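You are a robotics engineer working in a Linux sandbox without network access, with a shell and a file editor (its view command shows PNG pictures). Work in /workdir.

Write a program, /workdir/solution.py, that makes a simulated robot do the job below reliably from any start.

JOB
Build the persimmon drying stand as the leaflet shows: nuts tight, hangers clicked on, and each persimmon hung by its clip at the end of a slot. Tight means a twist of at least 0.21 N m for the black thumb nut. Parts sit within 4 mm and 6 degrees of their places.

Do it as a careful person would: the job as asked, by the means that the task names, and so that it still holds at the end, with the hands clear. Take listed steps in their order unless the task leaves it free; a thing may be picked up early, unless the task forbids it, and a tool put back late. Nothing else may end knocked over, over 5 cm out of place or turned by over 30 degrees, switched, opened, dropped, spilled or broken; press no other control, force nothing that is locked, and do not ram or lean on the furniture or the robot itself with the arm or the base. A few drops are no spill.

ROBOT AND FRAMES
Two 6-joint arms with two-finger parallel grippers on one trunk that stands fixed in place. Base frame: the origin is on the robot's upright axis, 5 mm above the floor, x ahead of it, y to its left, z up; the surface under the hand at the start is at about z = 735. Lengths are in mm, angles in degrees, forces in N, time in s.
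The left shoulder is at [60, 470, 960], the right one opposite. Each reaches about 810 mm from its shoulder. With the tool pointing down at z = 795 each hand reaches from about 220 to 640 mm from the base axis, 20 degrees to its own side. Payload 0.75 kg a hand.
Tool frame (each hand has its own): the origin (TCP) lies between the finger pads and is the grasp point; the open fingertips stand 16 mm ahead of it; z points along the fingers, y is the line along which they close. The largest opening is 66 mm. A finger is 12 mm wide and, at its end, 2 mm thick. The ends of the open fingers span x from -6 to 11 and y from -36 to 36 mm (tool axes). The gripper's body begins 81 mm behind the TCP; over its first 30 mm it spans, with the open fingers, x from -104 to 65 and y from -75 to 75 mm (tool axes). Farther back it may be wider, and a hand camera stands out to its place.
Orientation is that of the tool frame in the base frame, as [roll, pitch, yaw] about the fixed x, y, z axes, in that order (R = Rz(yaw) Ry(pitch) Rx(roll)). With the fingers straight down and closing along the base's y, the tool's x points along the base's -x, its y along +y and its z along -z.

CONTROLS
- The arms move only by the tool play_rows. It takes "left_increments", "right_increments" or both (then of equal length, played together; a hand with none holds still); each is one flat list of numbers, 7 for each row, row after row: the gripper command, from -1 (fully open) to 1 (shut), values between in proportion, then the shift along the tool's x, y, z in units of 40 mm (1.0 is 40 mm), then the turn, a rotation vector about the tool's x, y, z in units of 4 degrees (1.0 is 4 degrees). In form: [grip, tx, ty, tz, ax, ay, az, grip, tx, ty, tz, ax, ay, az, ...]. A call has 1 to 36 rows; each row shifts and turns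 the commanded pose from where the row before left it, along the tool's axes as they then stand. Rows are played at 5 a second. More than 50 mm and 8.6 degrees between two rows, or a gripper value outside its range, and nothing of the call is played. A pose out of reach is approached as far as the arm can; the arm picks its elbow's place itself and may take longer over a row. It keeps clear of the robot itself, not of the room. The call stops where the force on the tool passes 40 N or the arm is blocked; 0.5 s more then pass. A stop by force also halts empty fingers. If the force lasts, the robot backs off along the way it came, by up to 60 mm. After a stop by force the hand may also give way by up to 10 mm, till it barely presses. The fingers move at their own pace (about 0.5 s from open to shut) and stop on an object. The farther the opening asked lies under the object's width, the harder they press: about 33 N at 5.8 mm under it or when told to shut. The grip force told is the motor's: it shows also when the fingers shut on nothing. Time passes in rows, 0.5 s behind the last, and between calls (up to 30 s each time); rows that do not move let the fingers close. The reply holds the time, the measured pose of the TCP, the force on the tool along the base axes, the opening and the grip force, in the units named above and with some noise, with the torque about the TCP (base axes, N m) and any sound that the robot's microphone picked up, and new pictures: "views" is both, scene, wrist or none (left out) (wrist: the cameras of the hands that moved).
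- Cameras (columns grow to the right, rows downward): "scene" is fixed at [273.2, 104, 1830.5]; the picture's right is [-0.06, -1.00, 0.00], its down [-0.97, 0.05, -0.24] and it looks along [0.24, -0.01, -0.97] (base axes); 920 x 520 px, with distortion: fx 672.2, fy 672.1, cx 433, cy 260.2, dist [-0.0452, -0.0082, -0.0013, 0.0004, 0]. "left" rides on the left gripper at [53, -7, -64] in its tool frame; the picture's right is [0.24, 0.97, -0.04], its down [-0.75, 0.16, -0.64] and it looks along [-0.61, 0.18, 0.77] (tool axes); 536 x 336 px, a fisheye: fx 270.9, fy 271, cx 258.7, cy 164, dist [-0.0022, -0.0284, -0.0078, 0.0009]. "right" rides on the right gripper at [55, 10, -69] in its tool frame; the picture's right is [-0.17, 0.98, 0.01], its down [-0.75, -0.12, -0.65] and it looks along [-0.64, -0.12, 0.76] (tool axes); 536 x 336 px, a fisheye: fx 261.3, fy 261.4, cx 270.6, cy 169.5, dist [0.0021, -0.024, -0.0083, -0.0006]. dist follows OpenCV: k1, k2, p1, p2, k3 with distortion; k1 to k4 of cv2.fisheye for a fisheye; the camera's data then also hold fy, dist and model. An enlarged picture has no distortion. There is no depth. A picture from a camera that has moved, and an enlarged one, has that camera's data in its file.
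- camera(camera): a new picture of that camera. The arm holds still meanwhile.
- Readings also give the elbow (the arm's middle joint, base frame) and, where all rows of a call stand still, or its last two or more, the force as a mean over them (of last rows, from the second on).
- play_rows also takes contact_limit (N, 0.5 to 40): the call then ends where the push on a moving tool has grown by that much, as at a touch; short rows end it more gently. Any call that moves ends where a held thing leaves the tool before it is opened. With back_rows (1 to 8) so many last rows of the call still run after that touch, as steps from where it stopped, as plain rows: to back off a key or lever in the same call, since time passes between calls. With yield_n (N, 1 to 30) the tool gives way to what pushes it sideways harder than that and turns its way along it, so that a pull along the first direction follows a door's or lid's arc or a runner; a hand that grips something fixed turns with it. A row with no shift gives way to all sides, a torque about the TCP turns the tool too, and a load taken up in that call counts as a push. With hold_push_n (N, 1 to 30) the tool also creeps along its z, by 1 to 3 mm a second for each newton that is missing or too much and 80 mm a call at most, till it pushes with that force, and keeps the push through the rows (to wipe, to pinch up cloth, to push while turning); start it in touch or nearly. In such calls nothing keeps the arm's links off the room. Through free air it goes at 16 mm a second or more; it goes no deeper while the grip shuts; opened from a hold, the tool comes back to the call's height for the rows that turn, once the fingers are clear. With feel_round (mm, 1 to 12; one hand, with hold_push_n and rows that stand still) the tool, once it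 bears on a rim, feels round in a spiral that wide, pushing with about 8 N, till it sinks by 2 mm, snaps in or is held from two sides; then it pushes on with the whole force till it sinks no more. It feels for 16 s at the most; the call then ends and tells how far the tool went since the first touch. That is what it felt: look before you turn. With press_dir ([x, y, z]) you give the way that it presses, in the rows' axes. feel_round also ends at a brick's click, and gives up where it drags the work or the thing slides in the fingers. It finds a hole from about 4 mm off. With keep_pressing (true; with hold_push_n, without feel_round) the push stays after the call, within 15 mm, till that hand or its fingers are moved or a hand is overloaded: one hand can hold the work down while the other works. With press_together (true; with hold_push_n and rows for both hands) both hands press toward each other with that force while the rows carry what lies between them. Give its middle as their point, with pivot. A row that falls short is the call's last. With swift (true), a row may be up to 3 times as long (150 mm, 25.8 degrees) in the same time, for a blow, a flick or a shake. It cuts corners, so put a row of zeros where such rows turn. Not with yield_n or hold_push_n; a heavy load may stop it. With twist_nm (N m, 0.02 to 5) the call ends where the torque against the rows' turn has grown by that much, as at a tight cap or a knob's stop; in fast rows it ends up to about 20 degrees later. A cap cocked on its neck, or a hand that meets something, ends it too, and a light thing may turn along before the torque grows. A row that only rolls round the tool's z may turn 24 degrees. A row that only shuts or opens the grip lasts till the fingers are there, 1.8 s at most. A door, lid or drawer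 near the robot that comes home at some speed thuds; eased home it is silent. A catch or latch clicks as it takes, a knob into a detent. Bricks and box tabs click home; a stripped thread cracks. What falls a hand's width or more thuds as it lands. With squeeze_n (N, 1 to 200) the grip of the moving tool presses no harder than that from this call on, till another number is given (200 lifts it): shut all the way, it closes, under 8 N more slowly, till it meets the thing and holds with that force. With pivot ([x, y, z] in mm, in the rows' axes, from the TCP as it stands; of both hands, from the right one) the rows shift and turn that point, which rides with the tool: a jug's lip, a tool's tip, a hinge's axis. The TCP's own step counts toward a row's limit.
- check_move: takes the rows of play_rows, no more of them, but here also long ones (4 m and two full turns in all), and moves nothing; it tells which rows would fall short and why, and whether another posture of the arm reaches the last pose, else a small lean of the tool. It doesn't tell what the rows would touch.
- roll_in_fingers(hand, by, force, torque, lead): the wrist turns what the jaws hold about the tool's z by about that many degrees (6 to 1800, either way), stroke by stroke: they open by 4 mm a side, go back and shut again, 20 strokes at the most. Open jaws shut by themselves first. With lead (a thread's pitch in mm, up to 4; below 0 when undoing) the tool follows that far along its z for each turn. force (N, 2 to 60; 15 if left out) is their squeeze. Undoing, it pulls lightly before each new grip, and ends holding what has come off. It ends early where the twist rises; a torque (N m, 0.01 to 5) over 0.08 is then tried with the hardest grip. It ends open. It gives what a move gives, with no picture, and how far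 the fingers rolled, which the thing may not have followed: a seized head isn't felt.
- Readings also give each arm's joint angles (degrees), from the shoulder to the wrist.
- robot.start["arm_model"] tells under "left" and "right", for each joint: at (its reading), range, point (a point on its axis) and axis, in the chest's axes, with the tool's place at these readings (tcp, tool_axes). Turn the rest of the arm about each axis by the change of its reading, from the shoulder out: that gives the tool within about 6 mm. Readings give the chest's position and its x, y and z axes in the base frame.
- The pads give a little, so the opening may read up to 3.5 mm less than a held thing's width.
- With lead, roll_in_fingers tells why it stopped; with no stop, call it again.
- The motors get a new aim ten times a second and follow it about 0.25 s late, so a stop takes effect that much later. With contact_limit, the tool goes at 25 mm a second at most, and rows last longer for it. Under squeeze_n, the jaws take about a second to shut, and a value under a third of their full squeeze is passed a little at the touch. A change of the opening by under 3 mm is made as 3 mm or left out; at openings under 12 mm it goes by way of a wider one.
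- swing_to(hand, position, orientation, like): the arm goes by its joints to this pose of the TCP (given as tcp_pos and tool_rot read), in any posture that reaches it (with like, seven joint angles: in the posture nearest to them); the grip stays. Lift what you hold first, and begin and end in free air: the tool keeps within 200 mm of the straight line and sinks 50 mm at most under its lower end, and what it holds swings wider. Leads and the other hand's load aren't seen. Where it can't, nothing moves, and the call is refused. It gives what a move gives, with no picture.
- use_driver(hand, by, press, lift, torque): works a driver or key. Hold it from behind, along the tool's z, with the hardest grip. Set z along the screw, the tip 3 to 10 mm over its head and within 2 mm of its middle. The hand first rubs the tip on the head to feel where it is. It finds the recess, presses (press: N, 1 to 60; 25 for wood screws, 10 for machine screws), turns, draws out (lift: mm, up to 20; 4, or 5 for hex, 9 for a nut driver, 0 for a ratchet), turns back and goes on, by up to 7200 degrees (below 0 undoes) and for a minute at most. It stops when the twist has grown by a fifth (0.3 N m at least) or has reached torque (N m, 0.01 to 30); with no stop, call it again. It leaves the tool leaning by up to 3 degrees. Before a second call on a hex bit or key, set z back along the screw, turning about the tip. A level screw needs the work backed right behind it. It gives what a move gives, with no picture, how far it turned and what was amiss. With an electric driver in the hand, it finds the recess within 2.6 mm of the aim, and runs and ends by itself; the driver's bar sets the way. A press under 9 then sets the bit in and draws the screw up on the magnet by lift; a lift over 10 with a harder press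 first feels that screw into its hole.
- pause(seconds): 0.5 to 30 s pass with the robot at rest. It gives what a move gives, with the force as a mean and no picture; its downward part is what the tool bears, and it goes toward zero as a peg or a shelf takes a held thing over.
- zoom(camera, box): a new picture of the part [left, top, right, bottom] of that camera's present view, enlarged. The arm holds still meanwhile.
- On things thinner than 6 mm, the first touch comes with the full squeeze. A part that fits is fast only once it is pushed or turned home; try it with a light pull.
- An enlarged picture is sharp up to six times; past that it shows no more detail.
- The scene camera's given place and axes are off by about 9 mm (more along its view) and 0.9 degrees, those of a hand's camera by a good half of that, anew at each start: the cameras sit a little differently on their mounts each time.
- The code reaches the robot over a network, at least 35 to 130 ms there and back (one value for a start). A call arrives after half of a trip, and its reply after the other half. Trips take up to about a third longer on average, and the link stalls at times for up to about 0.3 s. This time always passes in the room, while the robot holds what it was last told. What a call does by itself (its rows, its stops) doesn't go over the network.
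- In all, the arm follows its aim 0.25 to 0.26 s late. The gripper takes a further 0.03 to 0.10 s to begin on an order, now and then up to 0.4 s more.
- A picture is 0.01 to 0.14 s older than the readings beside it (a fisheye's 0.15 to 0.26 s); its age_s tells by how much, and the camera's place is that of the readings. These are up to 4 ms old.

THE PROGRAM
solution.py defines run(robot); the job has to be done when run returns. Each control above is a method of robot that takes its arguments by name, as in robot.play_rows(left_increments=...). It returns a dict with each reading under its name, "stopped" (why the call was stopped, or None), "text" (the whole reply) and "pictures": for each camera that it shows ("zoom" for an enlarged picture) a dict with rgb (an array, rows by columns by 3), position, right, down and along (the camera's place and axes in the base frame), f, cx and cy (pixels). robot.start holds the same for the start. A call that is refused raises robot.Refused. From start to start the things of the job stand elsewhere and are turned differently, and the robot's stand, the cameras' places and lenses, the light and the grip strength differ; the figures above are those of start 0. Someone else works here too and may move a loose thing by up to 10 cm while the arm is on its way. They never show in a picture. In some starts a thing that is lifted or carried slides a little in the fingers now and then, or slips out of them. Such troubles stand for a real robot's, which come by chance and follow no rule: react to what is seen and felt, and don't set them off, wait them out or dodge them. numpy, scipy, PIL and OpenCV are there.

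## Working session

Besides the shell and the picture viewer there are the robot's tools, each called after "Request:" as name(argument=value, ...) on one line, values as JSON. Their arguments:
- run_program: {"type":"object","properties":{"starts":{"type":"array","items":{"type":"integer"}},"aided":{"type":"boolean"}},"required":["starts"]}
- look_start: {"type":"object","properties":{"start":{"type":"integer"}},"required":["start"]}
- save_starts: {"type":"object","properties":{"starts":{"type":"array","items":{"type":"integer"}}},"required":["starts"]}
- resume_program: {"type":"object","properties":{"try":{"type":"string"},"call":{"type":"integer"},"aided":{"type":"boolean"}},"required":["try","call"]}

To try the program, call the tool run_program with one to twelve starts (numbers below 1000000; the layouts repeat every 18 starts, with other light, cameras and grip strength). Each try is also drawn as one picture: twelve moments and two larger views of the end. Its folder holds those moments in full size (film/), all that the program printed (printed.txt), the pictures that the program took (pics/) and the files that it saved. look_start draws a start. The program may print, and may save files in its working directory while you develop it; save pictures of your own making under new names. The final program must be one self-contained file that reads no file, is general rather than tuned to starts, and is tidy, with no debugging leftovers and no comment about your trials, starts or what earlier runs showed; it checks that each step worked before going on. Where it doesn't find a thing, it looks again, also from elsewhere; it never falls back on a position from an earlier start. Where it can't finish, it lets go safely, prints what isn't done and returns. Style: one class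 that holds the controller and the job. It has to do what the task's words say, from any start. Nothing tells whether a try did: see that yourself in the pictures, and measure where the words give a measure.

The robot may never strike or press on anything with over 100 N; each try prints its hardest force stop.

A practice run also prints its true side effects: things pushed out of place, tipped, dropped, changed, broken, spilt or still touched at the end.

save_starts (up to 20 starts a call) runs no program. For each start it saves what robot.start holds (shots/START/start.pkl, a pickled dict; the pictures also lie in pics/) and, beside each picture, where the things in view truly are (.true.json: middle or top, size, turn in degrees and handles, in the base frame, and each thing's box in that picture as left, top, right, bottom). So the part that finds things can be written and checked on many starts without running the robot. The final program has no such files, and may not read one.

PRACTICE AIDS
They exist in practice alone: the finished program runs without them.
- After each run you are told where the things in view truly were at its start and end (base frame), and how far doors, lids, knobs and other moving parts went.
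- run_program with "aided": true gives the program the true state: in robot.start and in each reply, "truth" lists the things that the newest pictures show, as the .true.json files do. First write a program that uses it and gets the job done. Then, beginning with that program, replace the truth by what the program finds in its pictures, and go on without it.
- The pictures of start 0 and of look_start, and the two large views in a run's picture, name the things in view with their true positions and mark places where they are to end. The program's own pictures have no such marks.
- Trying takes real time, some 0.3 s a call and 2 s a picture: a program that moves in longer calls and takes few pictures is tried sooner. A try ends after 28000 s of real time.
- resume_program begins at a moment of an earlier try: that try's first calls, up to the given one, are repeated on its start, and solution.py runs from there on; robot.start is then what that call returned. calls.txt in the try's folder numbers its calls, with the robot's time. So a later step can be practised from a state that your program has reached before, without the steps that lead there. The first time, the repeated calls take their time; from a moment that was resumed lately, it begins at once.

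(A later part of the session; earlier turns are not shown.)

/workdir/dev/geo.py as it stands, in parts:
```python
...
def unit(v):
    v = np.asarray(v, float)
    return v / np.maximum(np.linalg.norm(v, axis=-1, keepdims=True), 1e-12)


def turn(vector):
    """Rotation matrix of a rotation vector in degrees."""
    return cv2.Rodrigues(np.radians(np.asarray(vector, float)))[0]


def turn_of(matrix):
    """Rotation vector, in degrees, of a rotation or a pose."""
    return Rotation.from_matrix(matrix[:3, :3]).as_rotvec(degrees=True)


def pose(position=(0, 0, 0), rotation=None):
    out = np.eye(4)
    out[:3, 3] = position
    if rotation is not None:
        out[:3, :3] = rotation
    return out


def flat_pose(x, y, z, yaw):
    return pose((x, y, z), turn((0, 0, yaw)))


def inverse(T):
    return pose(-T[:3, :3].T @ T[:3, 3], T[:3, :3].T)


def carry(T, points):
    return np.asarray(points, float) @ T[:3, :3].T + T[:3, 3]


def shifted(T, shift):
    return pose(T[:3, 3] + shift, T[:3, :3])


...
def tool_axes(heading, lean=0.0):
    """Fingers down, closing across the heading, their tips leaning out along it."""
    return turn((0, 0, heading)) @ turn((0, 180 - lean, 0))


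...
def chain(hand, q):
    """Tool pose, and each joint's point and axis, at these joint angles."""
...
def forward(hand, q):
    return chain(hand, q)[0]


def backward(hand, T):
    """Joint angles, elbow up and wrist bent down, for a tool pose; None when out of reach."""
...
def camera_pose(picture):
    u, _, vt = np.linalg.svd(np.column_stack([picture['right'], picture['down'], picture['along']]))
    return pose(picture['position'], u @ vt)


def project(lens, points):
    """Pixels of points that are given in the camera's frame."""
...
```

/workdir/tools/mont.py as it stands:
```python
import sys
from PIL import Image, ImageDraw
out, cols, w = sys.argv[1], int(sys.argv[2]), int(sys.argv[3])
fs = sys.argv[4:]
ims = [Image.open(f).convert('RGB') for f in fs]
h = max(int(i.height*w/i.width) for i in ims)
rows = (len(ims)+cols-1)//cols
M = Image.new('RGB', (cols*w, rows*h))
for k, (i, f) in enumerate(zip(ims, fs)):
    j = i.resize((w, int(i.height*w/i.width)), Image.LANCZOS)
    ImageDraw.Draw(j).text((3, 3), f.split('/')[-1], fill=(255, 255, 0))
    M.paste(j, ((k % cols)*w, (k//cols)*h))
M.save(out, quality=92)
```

View /workdir/tmp/a.jpg

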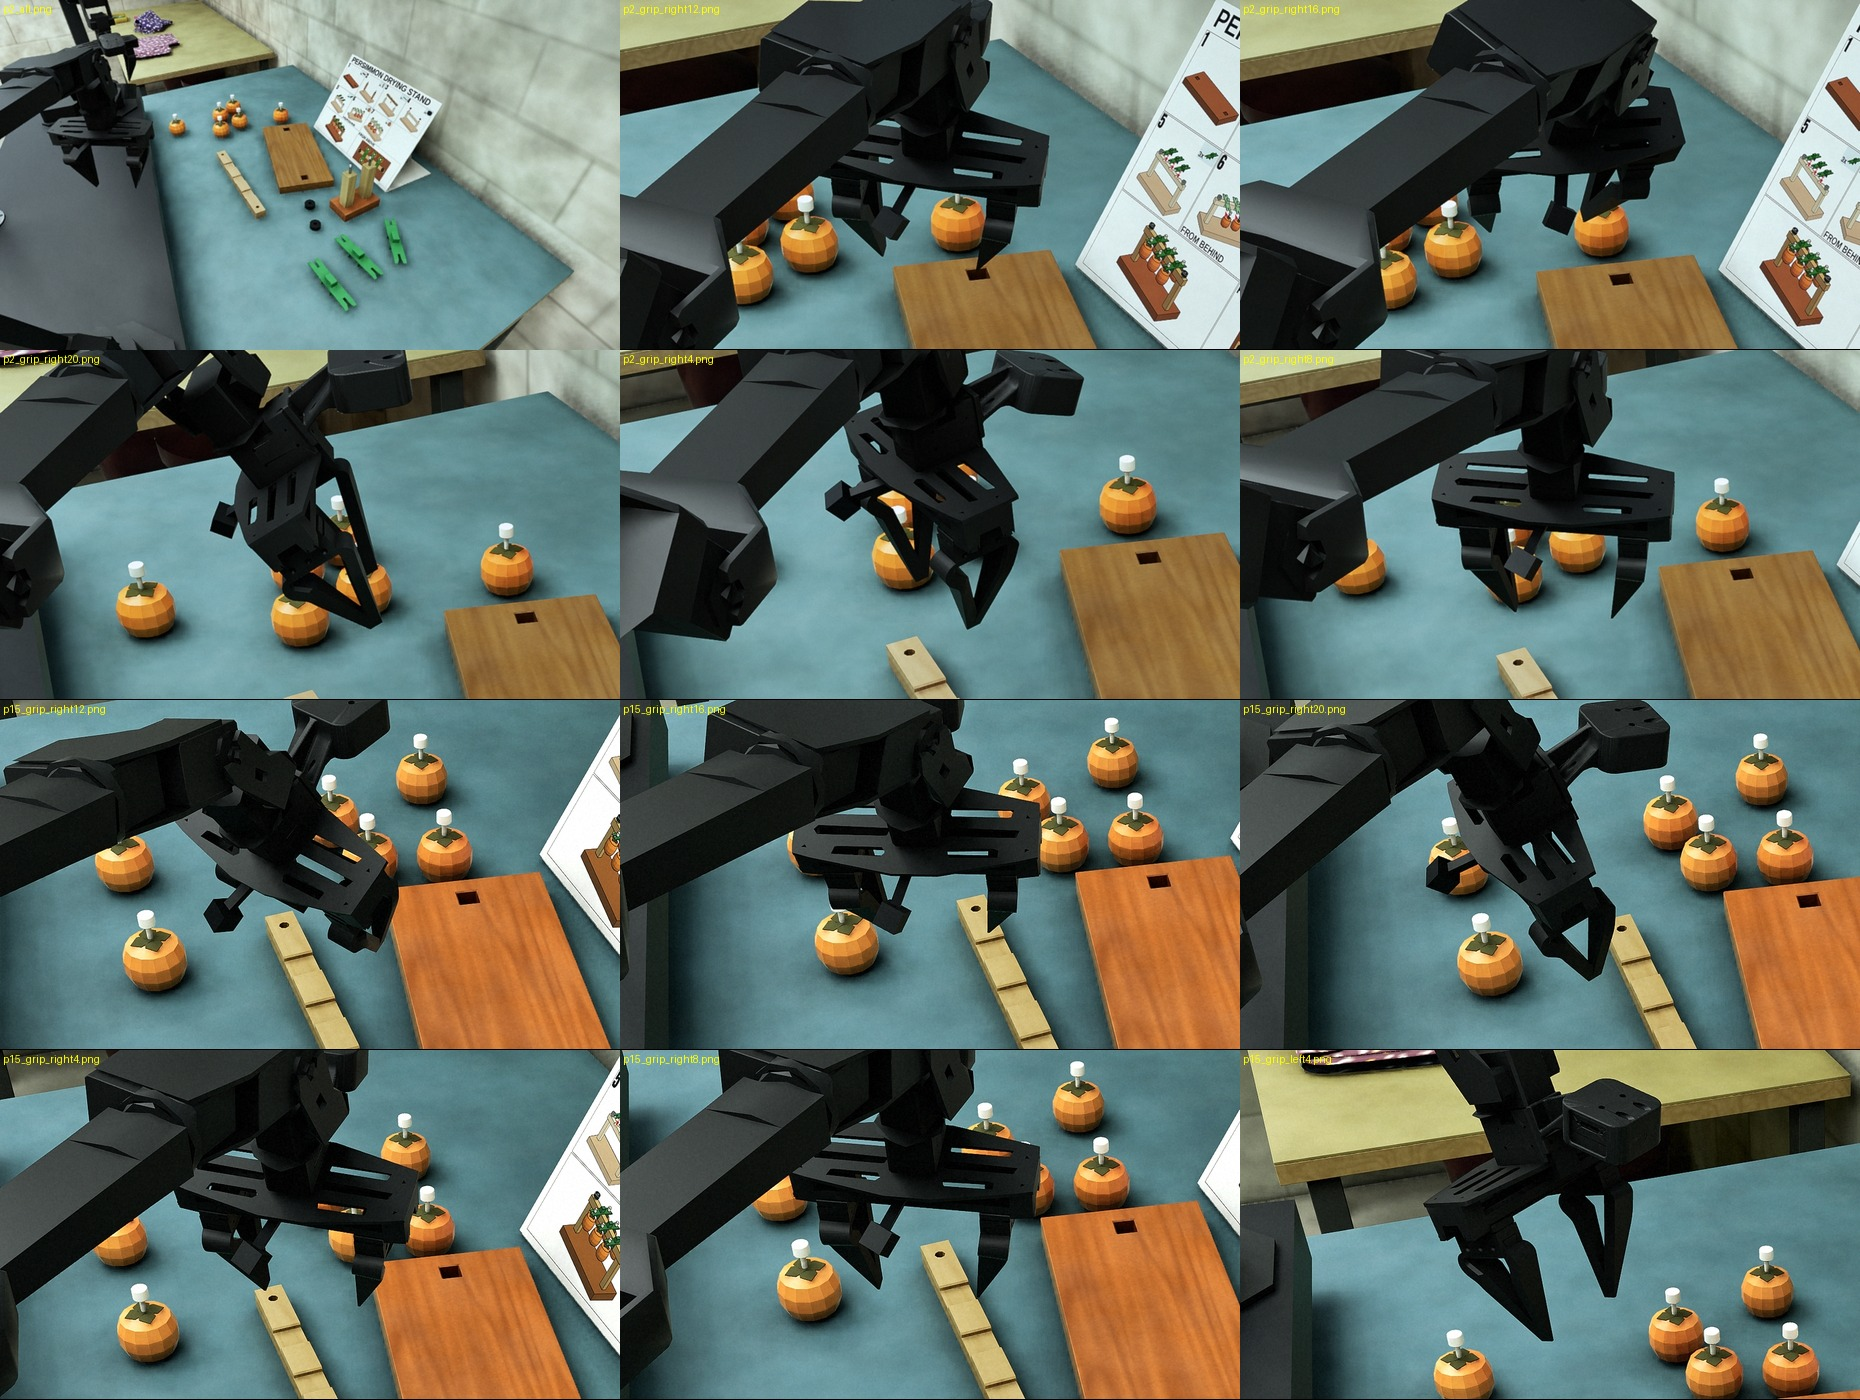

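```bash
cd /workdir && cat > dev/vis.py <<'EOF'
from geo import *
from scipy.spatial import ConvexHull

AIR, PALE, BROWN, ORANGE, GREEN, BLACK, HOLE, WHITE, STEEL, HIDDEN = range(10)


def solid(corners, material):
    """A convex body: its corners, face planes, and edges with the normals of their two faces."""
    corners = np.asarray(corners, float)
    hull = ConvexHull(corners)
    planes, edges, normals = hull.equations, [], []
    for i, neighbours in enumerate(hull.neighbors):
        for k, j in enumerate(neighbours):
            if i < j and planes[i, :3] @ planes[j, :3] < 0.9995:
                edges.append(np.delete(hull.simplices[i], k))
                normals.append(planes[[i, j], :3])
    middle = (corners.min(0) + corners.max(0)) / 2
    return dict(corners=corners, planes=np.unique(planes.round(5), axis=0), edges=np.array(edges), normals=np.array(normals),
                material=material, middle=middle, radius=np.linalg.norm(corners - middle, axis=1).max())


def prism(outline, low, high, material):
    return solid([(x, y, z) for z in (low, high) for x, y in outline], material)


def oblong(length, width, x=0.0, y=0.0):
    return [(x + a * length / 2, y + b * width / 2) for a, b in ((-1, -1), (1, -1), (1, 1), (-1, 1))]


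def polygon(radius, sides, x=0.0, phase=0.0):
    return [(x + radius * np.cos(a), radius * np.sin(a)) for a in (np.arange(sides) + phase) * 2 * np.pi / sides]


DIM = dict(span=135., socket=22., notch=29., pitch=70., ndepth=4., hole=5., post=100., stud=36., studr=4., nuthole=4.5,
           plate0=17., plate1=21., bossl=22., bossw=14., slotx=50., slotw=7., mouthx=63., mouthw=14., legx=16., legt=3., legw=28., tipz=0.,
           headr=7.5, head0=66., head1=76., stemr=2.5, body=50., topr=17., botr=14., nutr=15., nuth=16., sw=160., sh=26., bl=310., bw=28., bh=22., pw=26., hl=72., hw=28., hh=33.)


def build(**kw):
    D = type('D', (), {**DIM, **kw})
    M = {}
    M['sole'] = [prism(oblong(330, D.sw), 0, D.sh, BROWN)] + [prism(oblong(D.socket, D.socket, s * D.span), D.sh - 1, D.sh + .03, HOLE) for s in (-1, 1)]
    xs = [-D.bl / 2] + [k * D.pitch + s * D.notch / 2 for k in (-1, 0, 1) for s in (-1, 1)] + [D.bl / 2]
    M['beam'] = [prism(oblong(D.bl, D.bw), 0, D.bh - D.ndepth, PALE)] + [prism(oblong(b - a, D.bw, (a + b) / 2), D.bh - D.ndepth, D.bh, PALE) for a, b in zip(xs[::2], xs[1::2])] \
        + [prism(polygon(D.hole, 16, s * D.span), D.bh - 1, D.bh + .03, HOLE) for s in (-1, 1)]
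    M['post'] = [prism(oblong(18, 18), -21, 0, PALE), prism(oblong(D.pw, D.pw), 0, D.post, PALE), prism(polygon(D.studr, 16), D.post, D.post + D.stud, STEEL)]
    M['block'] = [prism(oblong(120, 70), 0, 26, BROWN)]
    M['nut'] = [prism(polygon(D.nutr, 10), 0, D.nuth, BLACK), prism(polygon(D.nuthole, 16), D.nuth - 1, D.nuth + .03, HOLE)]
    h = [prism(oblong(2 * D.slotx, D.hw), D.plate0, D.plate1, GREEN), prism(oblong(D.bossl, D.bossw), D.plate1, D.hh, GREEN)]
    for s in (-1, 1):
        h.append(prism(oblong(D.legt, D.legw, s * D.legx), 0, D.plate0, GREEN))
        for t in (-1, 1):
            o = [(D.slotx, D.slotw / 2), (D.mouthx, D.slotw / 2), (D.hl, D.mouthw / 2), (D.hl, D.hw / 2), (D.slotx, D.hw / 2)]
            h.append(solid([(s * x, t * y, z + D.tipz * (x - D.slotx) / (D.hl - D.slotx)) for z in (D.plate0, D.plate1) for x, y in o], GREEN))
    M['hanger'] = h
    rings = [(0, D.botr), (.12, 22), (.3, 27), (.5, 28.5), (.7, 27), (.88, 22.5), (1, D.topr)]
    M['fruit'] = [solid([(x, y, z * D.body) for z, r in rings for x, y in polygon(r, 16)], ORANGE), prism(polygon(D.stemr, 12), D.body, D.head0, WHITE), prism(polygon(D.headr, 16), D.head0, D.head1, WHITE)]
    return M


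def cast(bodies, rays):
    """First hit of each ray from the origin on (solids, placement) pairs: range, normal, material."""
    reach = np.full(len(rays), 1e6)
    normal, material = np.zeros((len(rays), 3)), np.zeros(len(rays), int)
    for solids, T in bodies:
        back = np.linalg.inv(T)
        eye, ways = back[:3, 3], rays @ back[:3, :3].T
        square = (ways * ways).sum(1)
        for s in solids:
            to = s['middle'] - eye
            near = np.flatnonzero(to @ to - (ways @ to)**2 / square < s['radius']**2)
            if not len(near):
                continue
            slope = ways[near] @ s['planes'][:, :3].T
            t = -(s['planes'][:, :3] @ eye + s['planes'][:, 3]) / np.where(np.abs(slope) < 1e-9, 1e-9, slope)
            enter = np.where(slope < 0, t, -1e9)
            face, first = enter.argmax(1), enter.max(1)
            hit = (first < np.where(slope >= 0, t, 1e9).min(1)) & (first > 0) & (first < reach[near])
            i = near[hit]
            reach[i], material[i] = first[hit], s['material']
            normal[i] = unit(s['planes'][face[hit], :3] @ T[:3, :3].T)
    return reach, normal, material


def rays_of(lens, pixels):
    pixels = np.asarray(pixels, float)
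    return unit(np.stack([pixels[..., 0] - lens['cx'], pixels[..., 1] - lens['cy'], np.full(pixels.shape[:-1], lens['f'])], -1))


def outline(lens, solids, T, others=(), spacing=4.0, most=500):
    """Points on a body's visible edges, with the edge's direction and the materials on its two sides."""
    eye = np.linalg.inv(T)[:3, 3]
    ends, keys, base = [], [], 0
    for s in solids:
        pairs = s['corners'][s['edges']]
        front = np.einsum('efk,ek->ef', s['normals'], eye - pairs[:, 0]) > 0
        sharp = np.einsum('ek,ek->e', s['normals'][:, 0], s['normals'][:, 1]) < 0.6
        use = (front[:, 0] != front[:, 1]) | (front.all(1) & sharp)
        ends.append(pairs[use]); keys.append(s['edges'][use] + base); base += len(s['corners'])
    ends = np.concatenate(ends); keys = np.concatenate(keys)
    seen = project(lens, carry(T, ends))
    count = np.clip(np.linalg.norm(seen[:, 1] - seen[:, 0], axis=1) / spacing, 1, 120).astype(int)
    edge = np.repeat(np.arange(len(ends)), count)
    t = np.concatenate([(np.arange(n) + 0.5) / n for n in count])
    way = ends[edge, 1] - ends[edge, 0]
    points, way = ends[edge, 0] + t[:, None] * way, unit(way)
    there = carry(T, points)
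    pixels = project(lens, there)
    height, width = lens['rgb'].shape[:2]
    keep = np.flatnonzero((there[:, 2] > 15) & (pixels > 3).all(1) & (pixels < [width - 4, height - 4]).all(1))
    points, way, there, pixels, edge, t = points[keep], way[keep], there[keep], pixels[keep], edge[keep], t[keep]
    across = unit(project(lens, carry(T, points + 0.1 * way)) - pixels)[:, ::-1] * [1, -1]
    reach, normal, material = (a.reshape(2, len(points), *a.shape[1:]) for a in cast(
        [(solids, T), *others], rays_of(lens, np.concatenate([pixels - 0.1 * across, pixels + 0.1 * across]))))
    visible = (np.abs(reach.min(0) - np.linalg.norm(there, axis=1)) < 0.6) & (material != HIDDEN).all(0)
    differs = (material[0] != material[1]) | (np.abs(reach[0] - reach[1]) > 2) | ((normal[0] * normal[1]).sum(1) < 0.8)
    keep = np.flatnonzero(visible & differs)
    keep = keep[np.linspace(0, len(keep) - 1, min(most, len(keep))).astype(int)]
    return dict(points=points[keep], pixels=pixels[keep], across=across[keep], sides=material[:, keep].T, keys=keys[edge[keep]], t=t[keep])


def ramp(value, low, high):
    return np.clip((value - low) / (high - low), 0, 1)


def likeness(colours, level):
    """How much each colour looks like each material; level is the picture's usual brightness."""
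    r, g, b = np.moveaxis(colours, -1, 0)
    total, top = r + g + b + 12, colours.max(-1)
    warm = ramp((r - b) / total, 0.04, 0.12) * ramp((r - g) / total, -0.05, -0.01)
    green = ramp((g - r) / total, 0.08, 0.16) * ramp((g - b) / total, 0.08, 0.17)
    black = ramp(top / level, 0.62, 0.38) * ramp((g - r) / total, 0.3, 0.15)
    hole = ramp(top / level, 1.1, 0.5)
    white = ramp(colours.min(-1) / (top + 1), 0.55, 0.75) * ramp(top / level, 0.5, 0.9)
    anything = np.ones_like(r)
    return np.stack([anything, warm, warm, warm, green, black, hole, white, anything, anything], -1)


def edge_responses(lens, marks, span):
    """For each mark, how much the picture looks like its edge at each half pixel across it."""
    offsets = np.arange(-span - 3, span + 3.1, 0.5)
    along = marks['across'][:, ::-1] * [1, -1]
    if 'smooth' not in lens:
        lens['smooth'] = cv2.GaussianBlur(lens['rgb'].astype(np.float32), (0, 0), 0.7)
        lens['level'] = np.percentile(lens['rgb'][::4, ::4].max(-1), 70)
    line = 0
    for k in (-1.2, 0, 1.2):
        at = (marks['pixels'] + k * along)[:, None] + offsets[:, None] * marks['across'][:, None]
        line = line + cv2.remap(lens['smooth'], at.astype(np.float32), None, cv2.INTER_LINEAR, borderMode=cv2.BORDER_REPLICATE) / 3
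    tone = np.sqrt(line + 4)
    step = np.linalg.norm(line[:, 8:-4] - line[:, 4:-8], axis=2) / (tone[:, 10:-2] + tone[:, 2:-10]).mean(2)
    like = likeness(line, lens['level'])
    rows = np.arange(len(line))
    a, b = marks['sides'].T
    before, after = like[rows, :-12, a], like[rows, 12:, b]
    before = np.where((a == AIR)[:, None], 1 - 0.6 * like[rows, :-12, b], before)
    after = np.where((b == AIR)[:, None], 1 - 0.6 * like[rows, 12:, a], after)
    raw = np.linalg.norm(line[:, 8:-4] - line[:, 4:-8], axis=2)
    left, mid, right = raw[:, :-2], raw[:, 1:-1], raw[:, 2:]
    peak = (mid >= left) & (mid > right)
    where = offsets[7:-7] + np.where(peak, 0.25 * (left - right) / np.minimum(left - 2 * mid + right, -1e-6), 0)
    strength = (step**2 / (step**2 + 0.6**2) * (0.1 + 0.9 * before) * (0.1 + 0.9 * after))[:, 1:-1] * peak
    best = np.argsort(-strength, axis=1)[:, :5]
    return np.take_along_axis(where, best, 1), np.take_along_axis(strength, best, 1)
EOF
cat > dev/fitdev.py <<'EOF'
from vis import *
import pickle
from PIL import Image
np.set_printoptions(precision=2, suppress=True, linewidth=200)
KIND={'sole':'sole','beam':'beam','post':'post','persimmon':'fruit','nut':'nut','hanger':'hanger','block':'block'}
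def truth_things(tr):
    so=[t for t in tr if 'sole' in t['name']][0]; s=so['size'][0]/330; out=[]
    for t in tr:
        k=KIND[t['name'].split()[-1]]
        z=t['foot_top_z'][0]+(21*s if k=='post' else 0)
        out.append((k,flat_pose(t['centre'][0],t['centre'][1],z,t['yaw']+(90 if k in('hanger','block') else 0))))
    return s,out
def SC(s): return np.diag([s,s,s,1.])
def draw(lens, marks_list, fn, k=1):
    im=cv2.resize(lens['rgb'],None,fx=k,fy=k,interpolation=cv2.INTER_CUBIC)
    for m in marks_list:
        for p in m['pixels']:
            q=np.round((p+.5)*k-.5).astype(int); im[q[1]:q[1]+1+(k>1),q[0]:q[0]+1+(k>1)]=(255,0,255)
    Image.fromarray(im).save(fn)
def fit(items, x0, prior, spans=(24,10,5,3), verbose=False):
    """items(x) -> list of (lens, solids, T, others)"""
    x=np.array(x0,float); prior=np.array(prior,float)
    for span in spans:
        its=items(x); ms=[outline(*it) for it in its]
        idx=[i for i,m in enumerate(ms) if len(m['points'])]
        if not idx: return x,None,0,ms
        rs=[edge_responses(its[i][0],ms[i],span) for i in idx]
        where=np.concatenate([r[0] for r in rs]); st=np.concatenate([r[1] for r in rs])
        def off(x):
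            its=items(x); o=[]
            for i in idx:
                m=ms[i]; V=np.concatenate([s['corners'] for s in its[i][1]]); t=m['t'][:,None]
                P=V[m['keys'][:,0]]*(1-t)+V[m['keys'][:,1]]*t
                o.append(((project(its[i][0],carry(its[i][2],P))-m['pixels'])*m['across']).sum(1))
            return np.concatenate(o)
        e=prior*1e-2
        o0=off(x)
        J=np.stack([(off(x+np.eye(len(x))[i]*e[i])-o0)/e[i] for i in range(len(x))],1)
        d=np.zeros(len(x))
        for sig in np.geomspace(span*.6,max(span*.15,.7),12):
            r=where-(J@d)[:,None]; w=st*np.exp(-.5*(r/sig)**2); W=w.sum(1)
            tgt=(w*where).sum(1)/(W+1e-9); W=W/(W+.15)*np.minimum(1,st.max(1)*2)
            H=J.T@(J*W[:,None])/(4*sig**2)+np.diag(prior**-2.)
            d=np.linalg.solve(H,J.T@(W*tgt)/(4*sig**2)-(x-x0)/prior**2)
        x=x+d
    r=where-(J@d)[:,None]; q=(st*np.exp(-.5*(r/1.2)**2)).max(1).mean()
    return x,np.linalg.inv(H),q,[outline(*it) for it in items(x)]
def about(x, c):
    R=turn(x[3:6]); return pose(np.asarray(c)-R@c+x[:3],R)
def grid_shift(lens, bodies, R=120):
    """image shift that best aligns the outline"""
    im=cv2.GaussianBlur(lens['rgb'].astype(np.float32),(0,0),2.5)
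    gx=cv2.Sobel(im,cv2.CV_32F,1,0); gy=cv2.Sobel(im,cv2.CV_32F,0,1)
    ms=[outline(lens,s,T) for s,T in bodies]; P=np.concatenate([m['pixels'] for m in ms]); N=np.concatenate([m['across'] for m in ms])
    best=(-1,0,0);H,W=im.shape[:2]
    for dy in range(-R,R+1,3):
        for dx in range(-R,R+1,3):
            u=np.clip(P[:,0]+dx,0,W-1).astype(int); v=np.clip(P[:,1]+dy,0,H-1).astype(int)
            sc=np.minimum(np.linalg.norm(gx[v,u]*N[:,:1]+gy[v,u]*N[:,1:],axis=1),100).mean()
            if sc>best[0]: best=(sc,dx,dy)
    return best[1:]
EOF
cat > dev/t1.py <<'EOF'
from fitdev import *
import sys
M=build()
out={}
for st in (16,2,15):
    D=pickle.load(open(f'/workdir/runs/004_start{st}/data.pkl','rb'))
    s,th=truth_things(D['start']['truth'])
    P={p['name']:p['pic'] for p in D['pics']}
    C=camera_pose(P['sole1'])
    first={}
    for k,T in th: first.setdefault(k,T)
    dx,dy=grid_shift(P['sole1'],[(M['sole'],inverse(C)@first['sole']@SC(s))])
    C=C@pose((0,0,0),turn(np.degrees([dy/P['sole1']['f'],-dx/P['sole1']['f'],0])))
    c=first['sole'][:3,3]
    for names in ([('sole1','sole')],[('sole1','sole'),('beam1','beam'),('hanger1','hanger'),('post1','post'),('persimmon1','fruit')]):
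        items=lambda x:[(P[n],M[k],inverse(about(x,c)@C)@first[k]@SC(s),[]) for n,k in names]
        x,cov,q,ms=fit(items,np.zeros(6),[10,10,10,1,1,1],spans=(30,20,10,6))
        C=about(x,c)@C
    print(st,dx,dy,q,C[:3,3]-P['sole1']['position'],turn_of(inverse(camera_pose(P['sole1']))@C))
    out[st]=C
    for (n,k),m in zip(names,ms): draw(P[n],[m],f'/workdir/tmp/o{st}_{n}.png')
pickle.dump(out,open('/workdir/tmp/scenecams.pkl','wb'))
EOF
cd dev && time python3 t1.py && cd .. && python3 tools/mont.py tmp/a.jpg 2 920 tmp/o2_hanger1.png tmp/o16_hanger1.png tmp/o15_persimmon1.png tmp/o15_post1.png
```

```text
16 -18 -18 0.6291185847073439 [-14.31  21.58  11.03] [-0.19  1.8   0.41]
2 -15 -6 0.5447215668169478 [-11.3   -4.94  11.49] [-0.48  0.91 -0.13]
15 -18 -12 0.5057853526490794 [  7.49  -5.91 -11.94] [ 0.23  0.17 -1.1 ]
real	0m5.884s
user	0m5.826s
sys	0m0.199s
```

View /workdir/tmp/a.jpg

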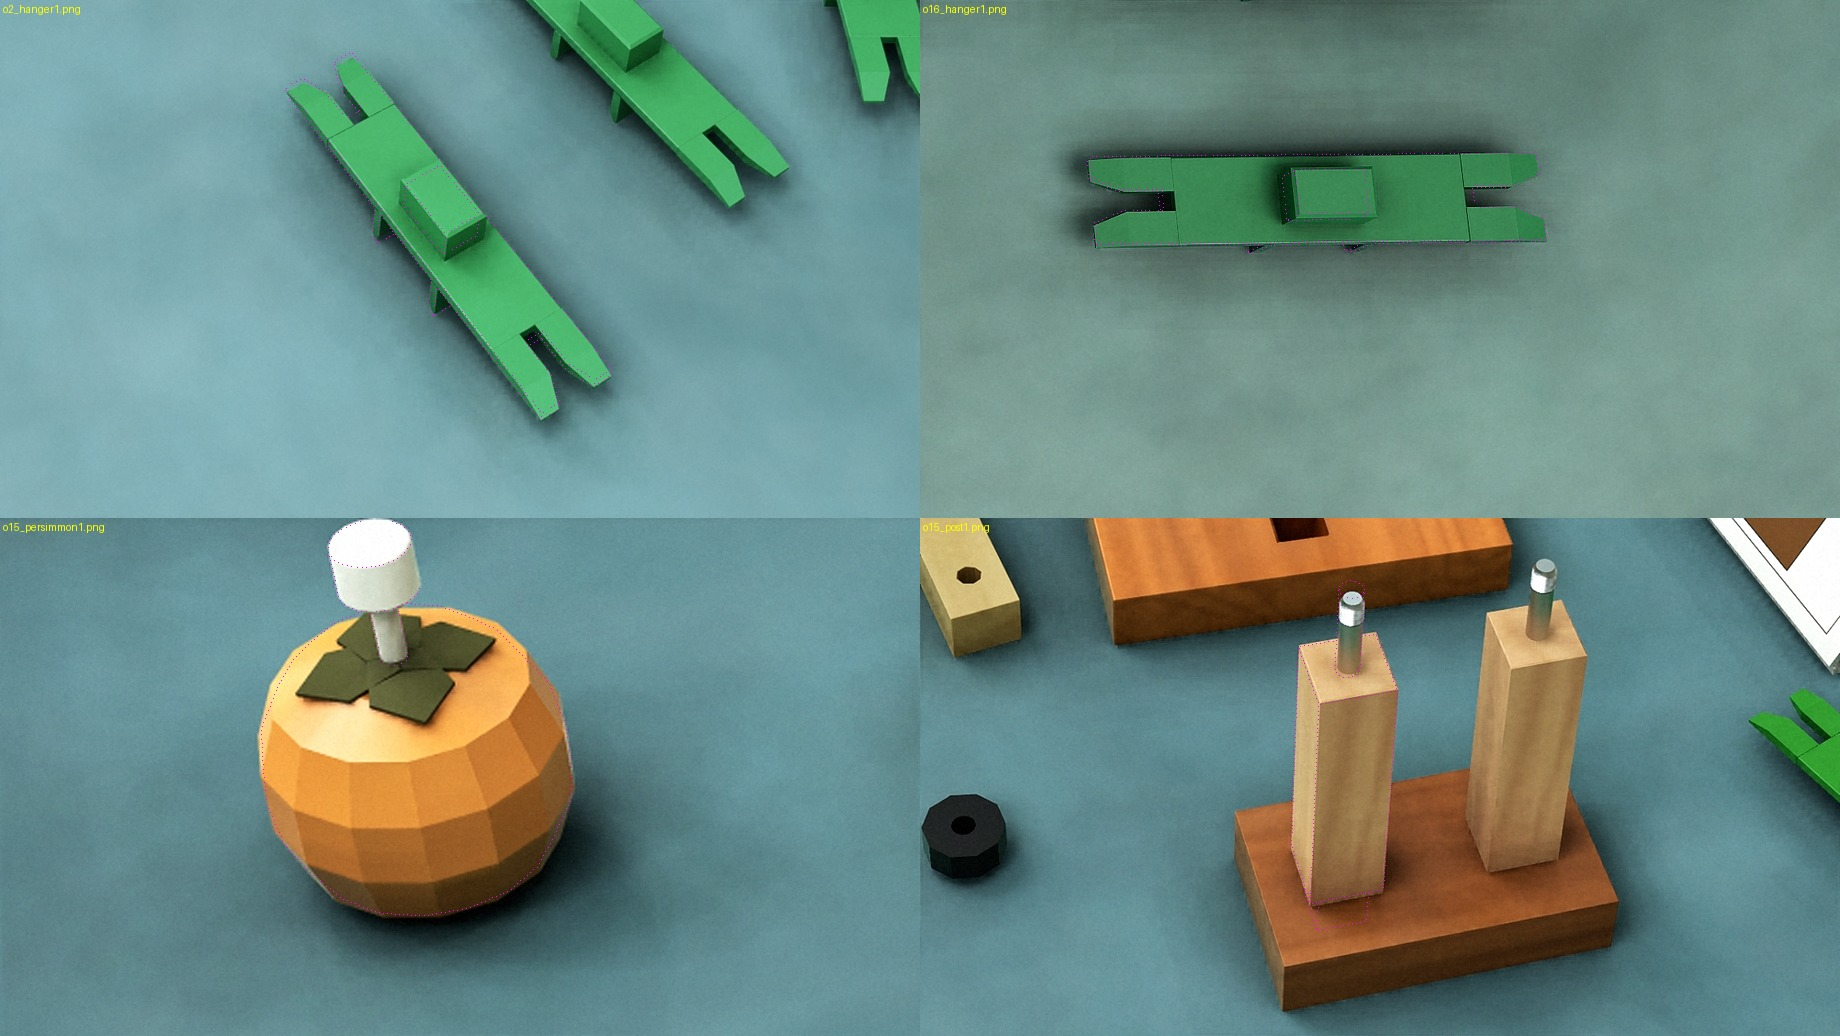

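```bash
cd /workdir && cat >> dev/fitdev.py <<'EOF'
FING=[solid([(x,s*y,z) for x,y,z in [(a,b,17) for a in(-3,8) for b in(-1,4)]+[(a,b,-35) for a in(-27,27) for b in(-1,26)]+[(a,b,-85) for a in(-24,27) for b in(-1,26)]],HIDDEN) for s in(-1,1)]
def fingers(camtool, opening):
    I=inverse(camtool); return [([FING[i]], I@pose((0,s*opening/2,0))) for i,s in enumerate((-1,1))]
EOF
cat > dev/t2.py <<'EOF'
from fitdev import *
M=build(stud=33.)
res={}
for st in (16,2,15):
    D=pickle.load(open(f'/workdir/runs/004_start{st}/data.pkl','rb'))
    s,th=truth_things(D['start']['truth'])
    th=[t for t in th if t[0] in('sole','beam','post','nut')]
    L=[]
    for p in D['pics']:
        h=p['cam']
        if h=='scene': continue
        lens=p['pic']; C=camera_pose(lens); T=p['read'][h]; CT=inverse(T)@C; F=fingers(CT,66)
        items=lambda x:[(lens,M[k],inverse(T@about(x,np.zeros(3))@CT)@O@SC(s),F) for k,O in th]
        best=None
        prev=[l['x'] for l in L if l['h']==h and l['q']>.45]
        for x0 in ([np.median(prev,0)] if prev else [])+[np.zeros(6)]+[np.r_[0,0,0,np.random.randn(3)*3] for _ in range(8)]:
            r=fit(items,x0,[6,6,6,3,3,3],spans=(30,16,8,4,3))
            if best is None or r[2]>best[2]: best=r
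            if best[2]>.5: break
        x,cov,q,ms=best
        L.append(dict(h=h,x=x,q=q,T=T,CT=CT,lens=lens,F=F,cmd=p['cmd'][h],name=p['name']))
        if p['name'] in('right3','left5'): draw(lens,ms,f"/workdir/tmp/o{st}_{p['name']}.png",2)
    # alternate: objects and cameras
    dims=dict(span=135.,socket=22.,notch=29.,pitch=70.,ndepth=4.,hole=5.)
    for it in range(3):
        G=[l for l in L if l['q']>.45]
        for j,(k,O) in enumerate(th):
            if k=='sole': continue
            items=lambda x:[(l['lens'],M[k],inverse(l['T']@about(l['x'],np.zeros(3))@l['CT'])@shifted(O,[x[0],x[1],x[3]])@flat_pose(0,0,0,x[2])@SC(s),l['F']) for l in G[::2]]
            x,cov,q,ms=fit(items,np.zeros(4),[1,1,1,1],spans=(4,))
            th[j]=(k,shifted(O,[x[0],x[1],x[3]])@flat_pose(0,0,0,x[2]))
        for l in G:
            items=lambda x:[(l['lens'],M[k],inverse(l['T']@about(x,np.zeros(3))@l['CT'])@O@SC(s),l['F']) for k,O in th]
            l['x'],cov,l['q'],ms=fit(items,l['x'],[6,6,6,3,3,3],spans=(3,))
    res[st]=[{k:v for k,v in l.items() if k not in('lens','F')} for l in L]
    if st==16:
        for l in L[:30]: print(l['name'],'%.2f'%l['q'],l['x'],backward(l['h'],l['T']).round())
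pickle.dump(res,open('/workdir/tmp/handposes.pkl','wb'))
EOF
cd dev && time python3 t2.py && cd .. && python3 tools/mont.py tmp/a.jpg 2 900 tmp/o16_right3.png tmp/o2_left5.png
```

```text
right1 0.57 [  3.8   13.32 -10.2    3.19  -0.82   5.32] [ 41.  38.  59.   6.  79. -54.]
right2 0.63 [ 6.52  4.71 -5.28 -0.97 -3.34  4.36] [ 45.  49.  33.   0. 101.   4.]
right3 0.83 [ 14.96  13.73 -15.59  -2.72  -1.06   3.89] [ 55.  49.  42. -31.  75.  68.]
right4 0.79 [10.87 22.76 -9.42 -1.38 -2.96  5.4 ] [ 50.  33.  67. -23.  62.  53.]
right5 0.82 [ 11.39  10.44 -12.59  -3.13  -2.38   4.43] [ 57.  49.  32. -26.  87.  65.]
right6 0.77 [ 0.72  6.17 -6.63  2.97 -2.06  5.53] [ 46.  25.  73.   8.  73. -39.]
right7 0.90 [  9.31   8.79 -14.1    0.43  -2.48   4.35] [ 55.  49.  35.   4.  68. -10.]
right8 0.88 [ 3.2   9.37 -6.85  1.95 -1.94  4.61] [ 51.  39.  59.  16.  55. -30.]
right9 0.78 [ 8.31 16.33 -8.5  -1.43 -3.11  3.88] [ 56.  34.  55. -10.  75.  33.]
right10 0.89 [-0.22  7.71 -7.38  2.88 -1.11  5.66] [ 47.  19.  84.  18.  53. -38.]
right11 0.85 [ 9.41 14.76 -9.94 -1.13 -3.39  4.16] [52. 29. 75. -5. 70. 34.]
right12 0.84 [ 7.9  14.55 -9.12  1.48 -2.2   5.35] [47. 40. 47.  2. 66. -5.]
right13 0.89 [-0.51  4.97 -6.82  2.79 -1.2   5.37] [ 49.  52.  32.   4.  93. -50.]
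right14 0.90 [ 4.56  9.38 -9.59  1.3  -1.82  4.28] [ 54.  51.  36.   6.  71. -17.]
right15 0.88 [-2.3  13.76 -5.55  0.28 -3.3   4.37] [54. 43. 50.  0. 75. -2.]
right16 0.78 [10.88 18.09 -8.76 -0.47 -3.51  3.97] [46. 39. 53. -6. 79. 28.]
right17 0.87 [ 2.88  7.63 -6.85  2.38 -1.46  5.91] [ 46.  30.  66.  12.  62. -28.]
right18 0.87 [15.89 11.72 -8.92 -2.94 -1.76  4.69] [ 59.  42.  52. -15.  81.  73.]
right19 0.61 [ 4.27  7.14 -4.71  1.05 -2.86  6.22] [ 42.  26.  75.   5.  65. -20.]
right20 0.80 [ 14.1   13.9  -13.    -3.14  -1.57   3.88] [ 62.  42.  44. -32.  80.  67.]
right21 0.69 [ 2.16  6.64 -6.82  3.12 -1.64  5.49] [ 40.  24.  83.  14.  59. -47.]
right22 0.88 [10.32 11.37 -8.81  0.08 -2.43  3.82] [49. 37. 55. -0. 59.  0.]
left1 0.70 [ -1.05   2.51 -13.76   0.86  -0.63  -0.38] [-45.  18.  87.  -8.  61.  28.]
left2 0.79 [ -2.81   7.06 -10.59   1.82   0.04  -0.02] [-47.  31.  70.  -0.  78. -10.]
left3 0.79 [-4.73  9.17 -9.6  -0.8  -1.08 -0.8 ] [-44.  30.  74. -30.  58.  63.]
left4 0.79 [ -4.26   9.15 -10.68   2.31  -0.67   0.9 ] [-55.  51.  35.   0.  88.  -7.]
left5 0.75 [-3.6   7.74 -9.73  0.88  0.09 -1.03] [-52.  45.  53.  -6.  64.  16.]
left6 0.86 [-1.97  7.7  -8.51  0.97  2.32  1.07] [-54.  37.  62.  28.  77. -86.]
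left7 0.72 [-3.55  8.44 -9.38  0.35 -1.4  -1.01] [-52.  44.  46.  -6.  81.  31.]
left8 0.85 [-1.78  5.94 -8.16  1.54  1.27  0.91] [-48.  32.  64.  -0.  86. -63.]
real	0m24.267s
user	0m24.071s
sys	0m0.380s
```

View /workdir/tmp/a.jpg

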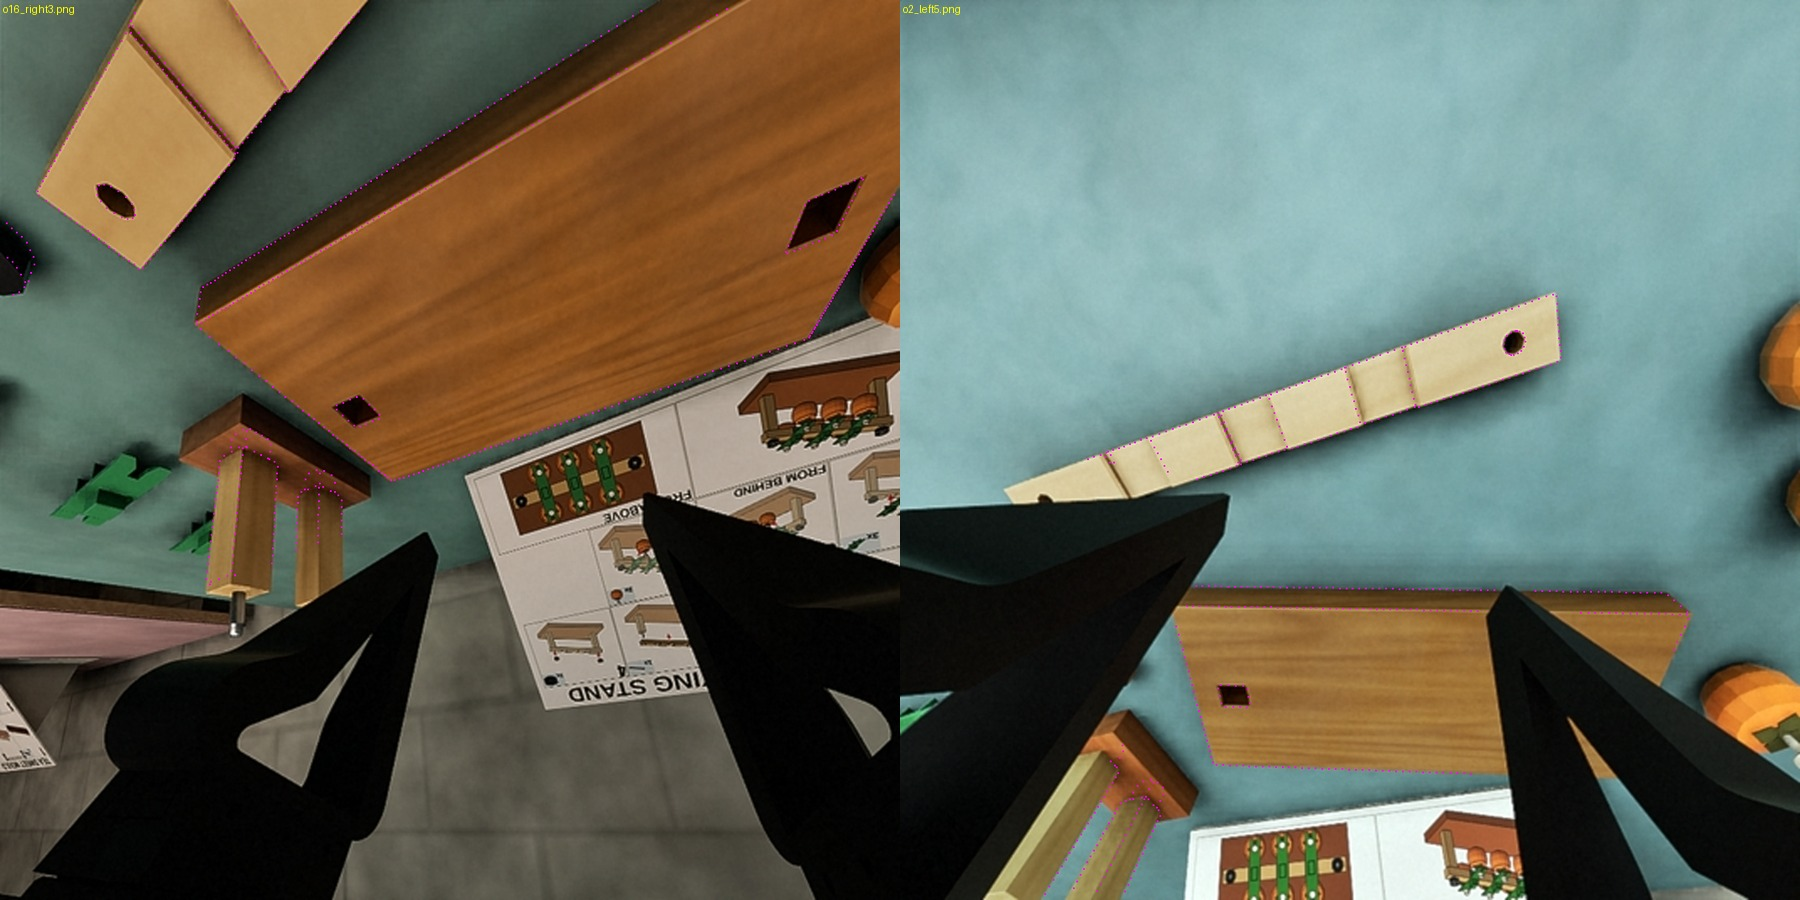

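```bash
cd /workdir && cat > dev/t3.py <<'EOF'
from fitdev import *
from scipy.optimize import least_squares
res=pickle.load(open('/workdir/tmp/handposes.pkl','rb'))
def grav(h,q):
    T,P,A=chain(h,q)
    ms=[(0.8,(P[1]+P[2])/2,2),(0.75,(P[2]+P[4])/2,3),(0.75,P[4]+T[:3,2]*80-T[:3,0]*12,6)]
    tau=np.zeros(6)
    for m,c,n in ms:
        for j in range(n): tau[j]+=A[j]@np.cross((c-P[j])/1000,[0,0,-9.81*m])
    return tau
for st,L in res.items():
  for h in ('right','left'):
    A=[l for l in L if l['h']==h]
    pq=backward(h,pose((140,215 if h=='left' else -215,1030),tool_axes(-72 if h=='left' else 72)))
    for l in A:
        l['qq']=backward(h,l['T']); l['dir']=np.clip((l['qq']-pq)/2,-1,1); pq=l['qq']; l['g']=grav(h,l['qq']); l['lag']=backward(h,l['cmd'])-l['qq']
    G=[l for l in A if l['q']>.65]
    for name in ('off','off+g','off+b','off+g+b'):
        def rs(p,raw=False):
            o=[]
            for l in G:
                dq=p[:6].copy()
                if 'g' in name: dq+=p[12:18]*l['g']
                if 'b' in name: dq+=p[18:24]*l['dir']
                Tm=forward(h,l['qq']+dq)@l['CT']@pose(p[6:9],turn(p[9:12]))@inverse(l['CT'])
                Tt=l['T']@about(l['x'],np.zeros(3))
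                o.append(np.r_[Tt[:3,3]-Tm[:3,3],turn_of(Tt[:3,:3]@Tm[:3,:3].T)])
            o=np.array(o)
            if raw: return o
            return np.r_[(o*[1,1,1,3,3,3]).ravel(),p/np.r_[[3]*6,[4]*3,[.5]*3,[1]*6,[1]*6]]
        r=least_squares(rs,np.zeros(24))
        print(st,h,name.ljust(8),len(G),rs(r.x,True).std(0))
    print('    off',r.x[:6],'mount',r.x[6:12],'g',r.x[12:18],'b',r.x[18:])
EOF
cd dev && time python3 t3.py
```

```text
16 right off      19 [1.67 4.03 1.52 0.44 0.37 0.8 ]
16 right off+g    19 [1.64 3.91 1.52 0.4  0.35 0.77]
16 right off+b    19 [1.59 2.81 1.77 0.41 0.43 0.44]
16 right off+g+b  19 [1.58 2.8  1.73 0.39 0.39 0.43]
    off [ 1.18 -1.35  0.92 -0.92 -3.29  6.09] mount [ -0.75  -3.87 -13.93  -0.49  -0.33  -0.03] g [-0.    0.11  0.01  0.26  1.54  0.  ] b [-0.23 -0.25 -0.42 -0.34 -0.36 -0.91]
16 left off      19 [2.42 2.21 1.7  0.36 0.51 0.66]
16 left off+g    19 [2.3  1.97 1.63 0.37 0.45 0.67]
16 left off+b    19 [1.62 1.76 1.68 0.35 0.41 0.35]
16 left off+g+b  19 [1.58 1.62 1.57 0.35 0.37 0.35]
    off [ 0.54 -1.67 -0.54 -1.89 -1.32  1.03] mount [ 8.25 10.4  -3.85 -0.09  0.24  0.07] g [0.   0.13 0.51 1.1  1.87 0.  ] b [-0.27 -0.22 -0.36 -0.4  -0.21 -0.82]
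2 right off      16 [1.54 1.11 0.9  0.27 0.19 0.43]
2 right off+g    16 [1.5  1.11 0.82 0.23 0.18 0.43]
2 right off+b    16 [0.94 0.97 0.83 0.24 0.23 0.22]
2 right off+g+b  16 [0.95 0.96 0.8  0.24 0.23 0.22]
    off [-1.02 -0.75 -1.1   2.74  0.78  2.61] mount [-1.15  0.98 -2.81  0.09  0.36  0.37] g [ 0.    0.02  0.39  0.21 -0.23  0.  ] b [-0.09 -0.12 -0.19 -0.25 -0.21 -0.43]
2 left off      21 [3.78 3.55 1.9  0.74 0.58 0.86]
2 left off+g    21 [3.51 3.38 1.62 0.62 0.47 0.88]
2 left off+b    21 [2.57 1.87 1.3  0.56 0.37 0.56]
2 left off+g+b  21 [2.41 1.72 1.2  0.53 0.33 0.56]
    off [ 0.62  1.47 -4.54 -0.8   1.54  4.5 ] mount [-2.13 -0.78 -6.05  0.18 -0.09  0.07] g [-0.   -0.11  0.93 -0.25  1.83 -0.  ] b [-0.4  -0.44 -0.6  -0.51 -0.31 -0.83]
15 right off      21 [2.64 1.54 2.4  0.56 0.37 0.7 ]
15 right off+g    21 [2.6  1.58 2.22 0.49 0.35 0.69]
15 right off+b    21 [1.95 1.09 2.12 0.38 0.35 0.51]
15 right off+g+b  21 [1.93 1.08 1.86 0.36 0.35 0.5 ]
    off [-0.79 -5.25  0.53  4.   -2.71 -2.63] mount [-0.16 -1.51  3.65  0.07  0.08 -0.02] g [ 0.    0.32  0.6   0.05  0.36 -0.  ] b [-0.13 -0.33 -0.54 -0.21 -0.4  -0.52]
15 left off      22 [2.59 2.27 1.91 0.39 0.38 0.73]
15 left off+g    22 [2.56 2.21 1.83 0.36 0.38 0.71]
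15 left off+b    22 [1.71 1.68 1.45 0.3  0.35 0.35]
15 left off+g+b  22 [1.68 1.68 1.43 0.3  0.34 0.36]
    off [-0.24 -0.46 -0.23 -0.33 -0.88  0.72] mount [ 6.22  4.2   5.16 -0.12  0.87  0.52] g [-0.    0.01  0.27  0.64 -0.19  0.01] b [-0.2  -0.23 -0.37 -0.26 -0.16 -0.74]
real	0m12.308s
user	0m12.442s
sys	0m0.040s
```

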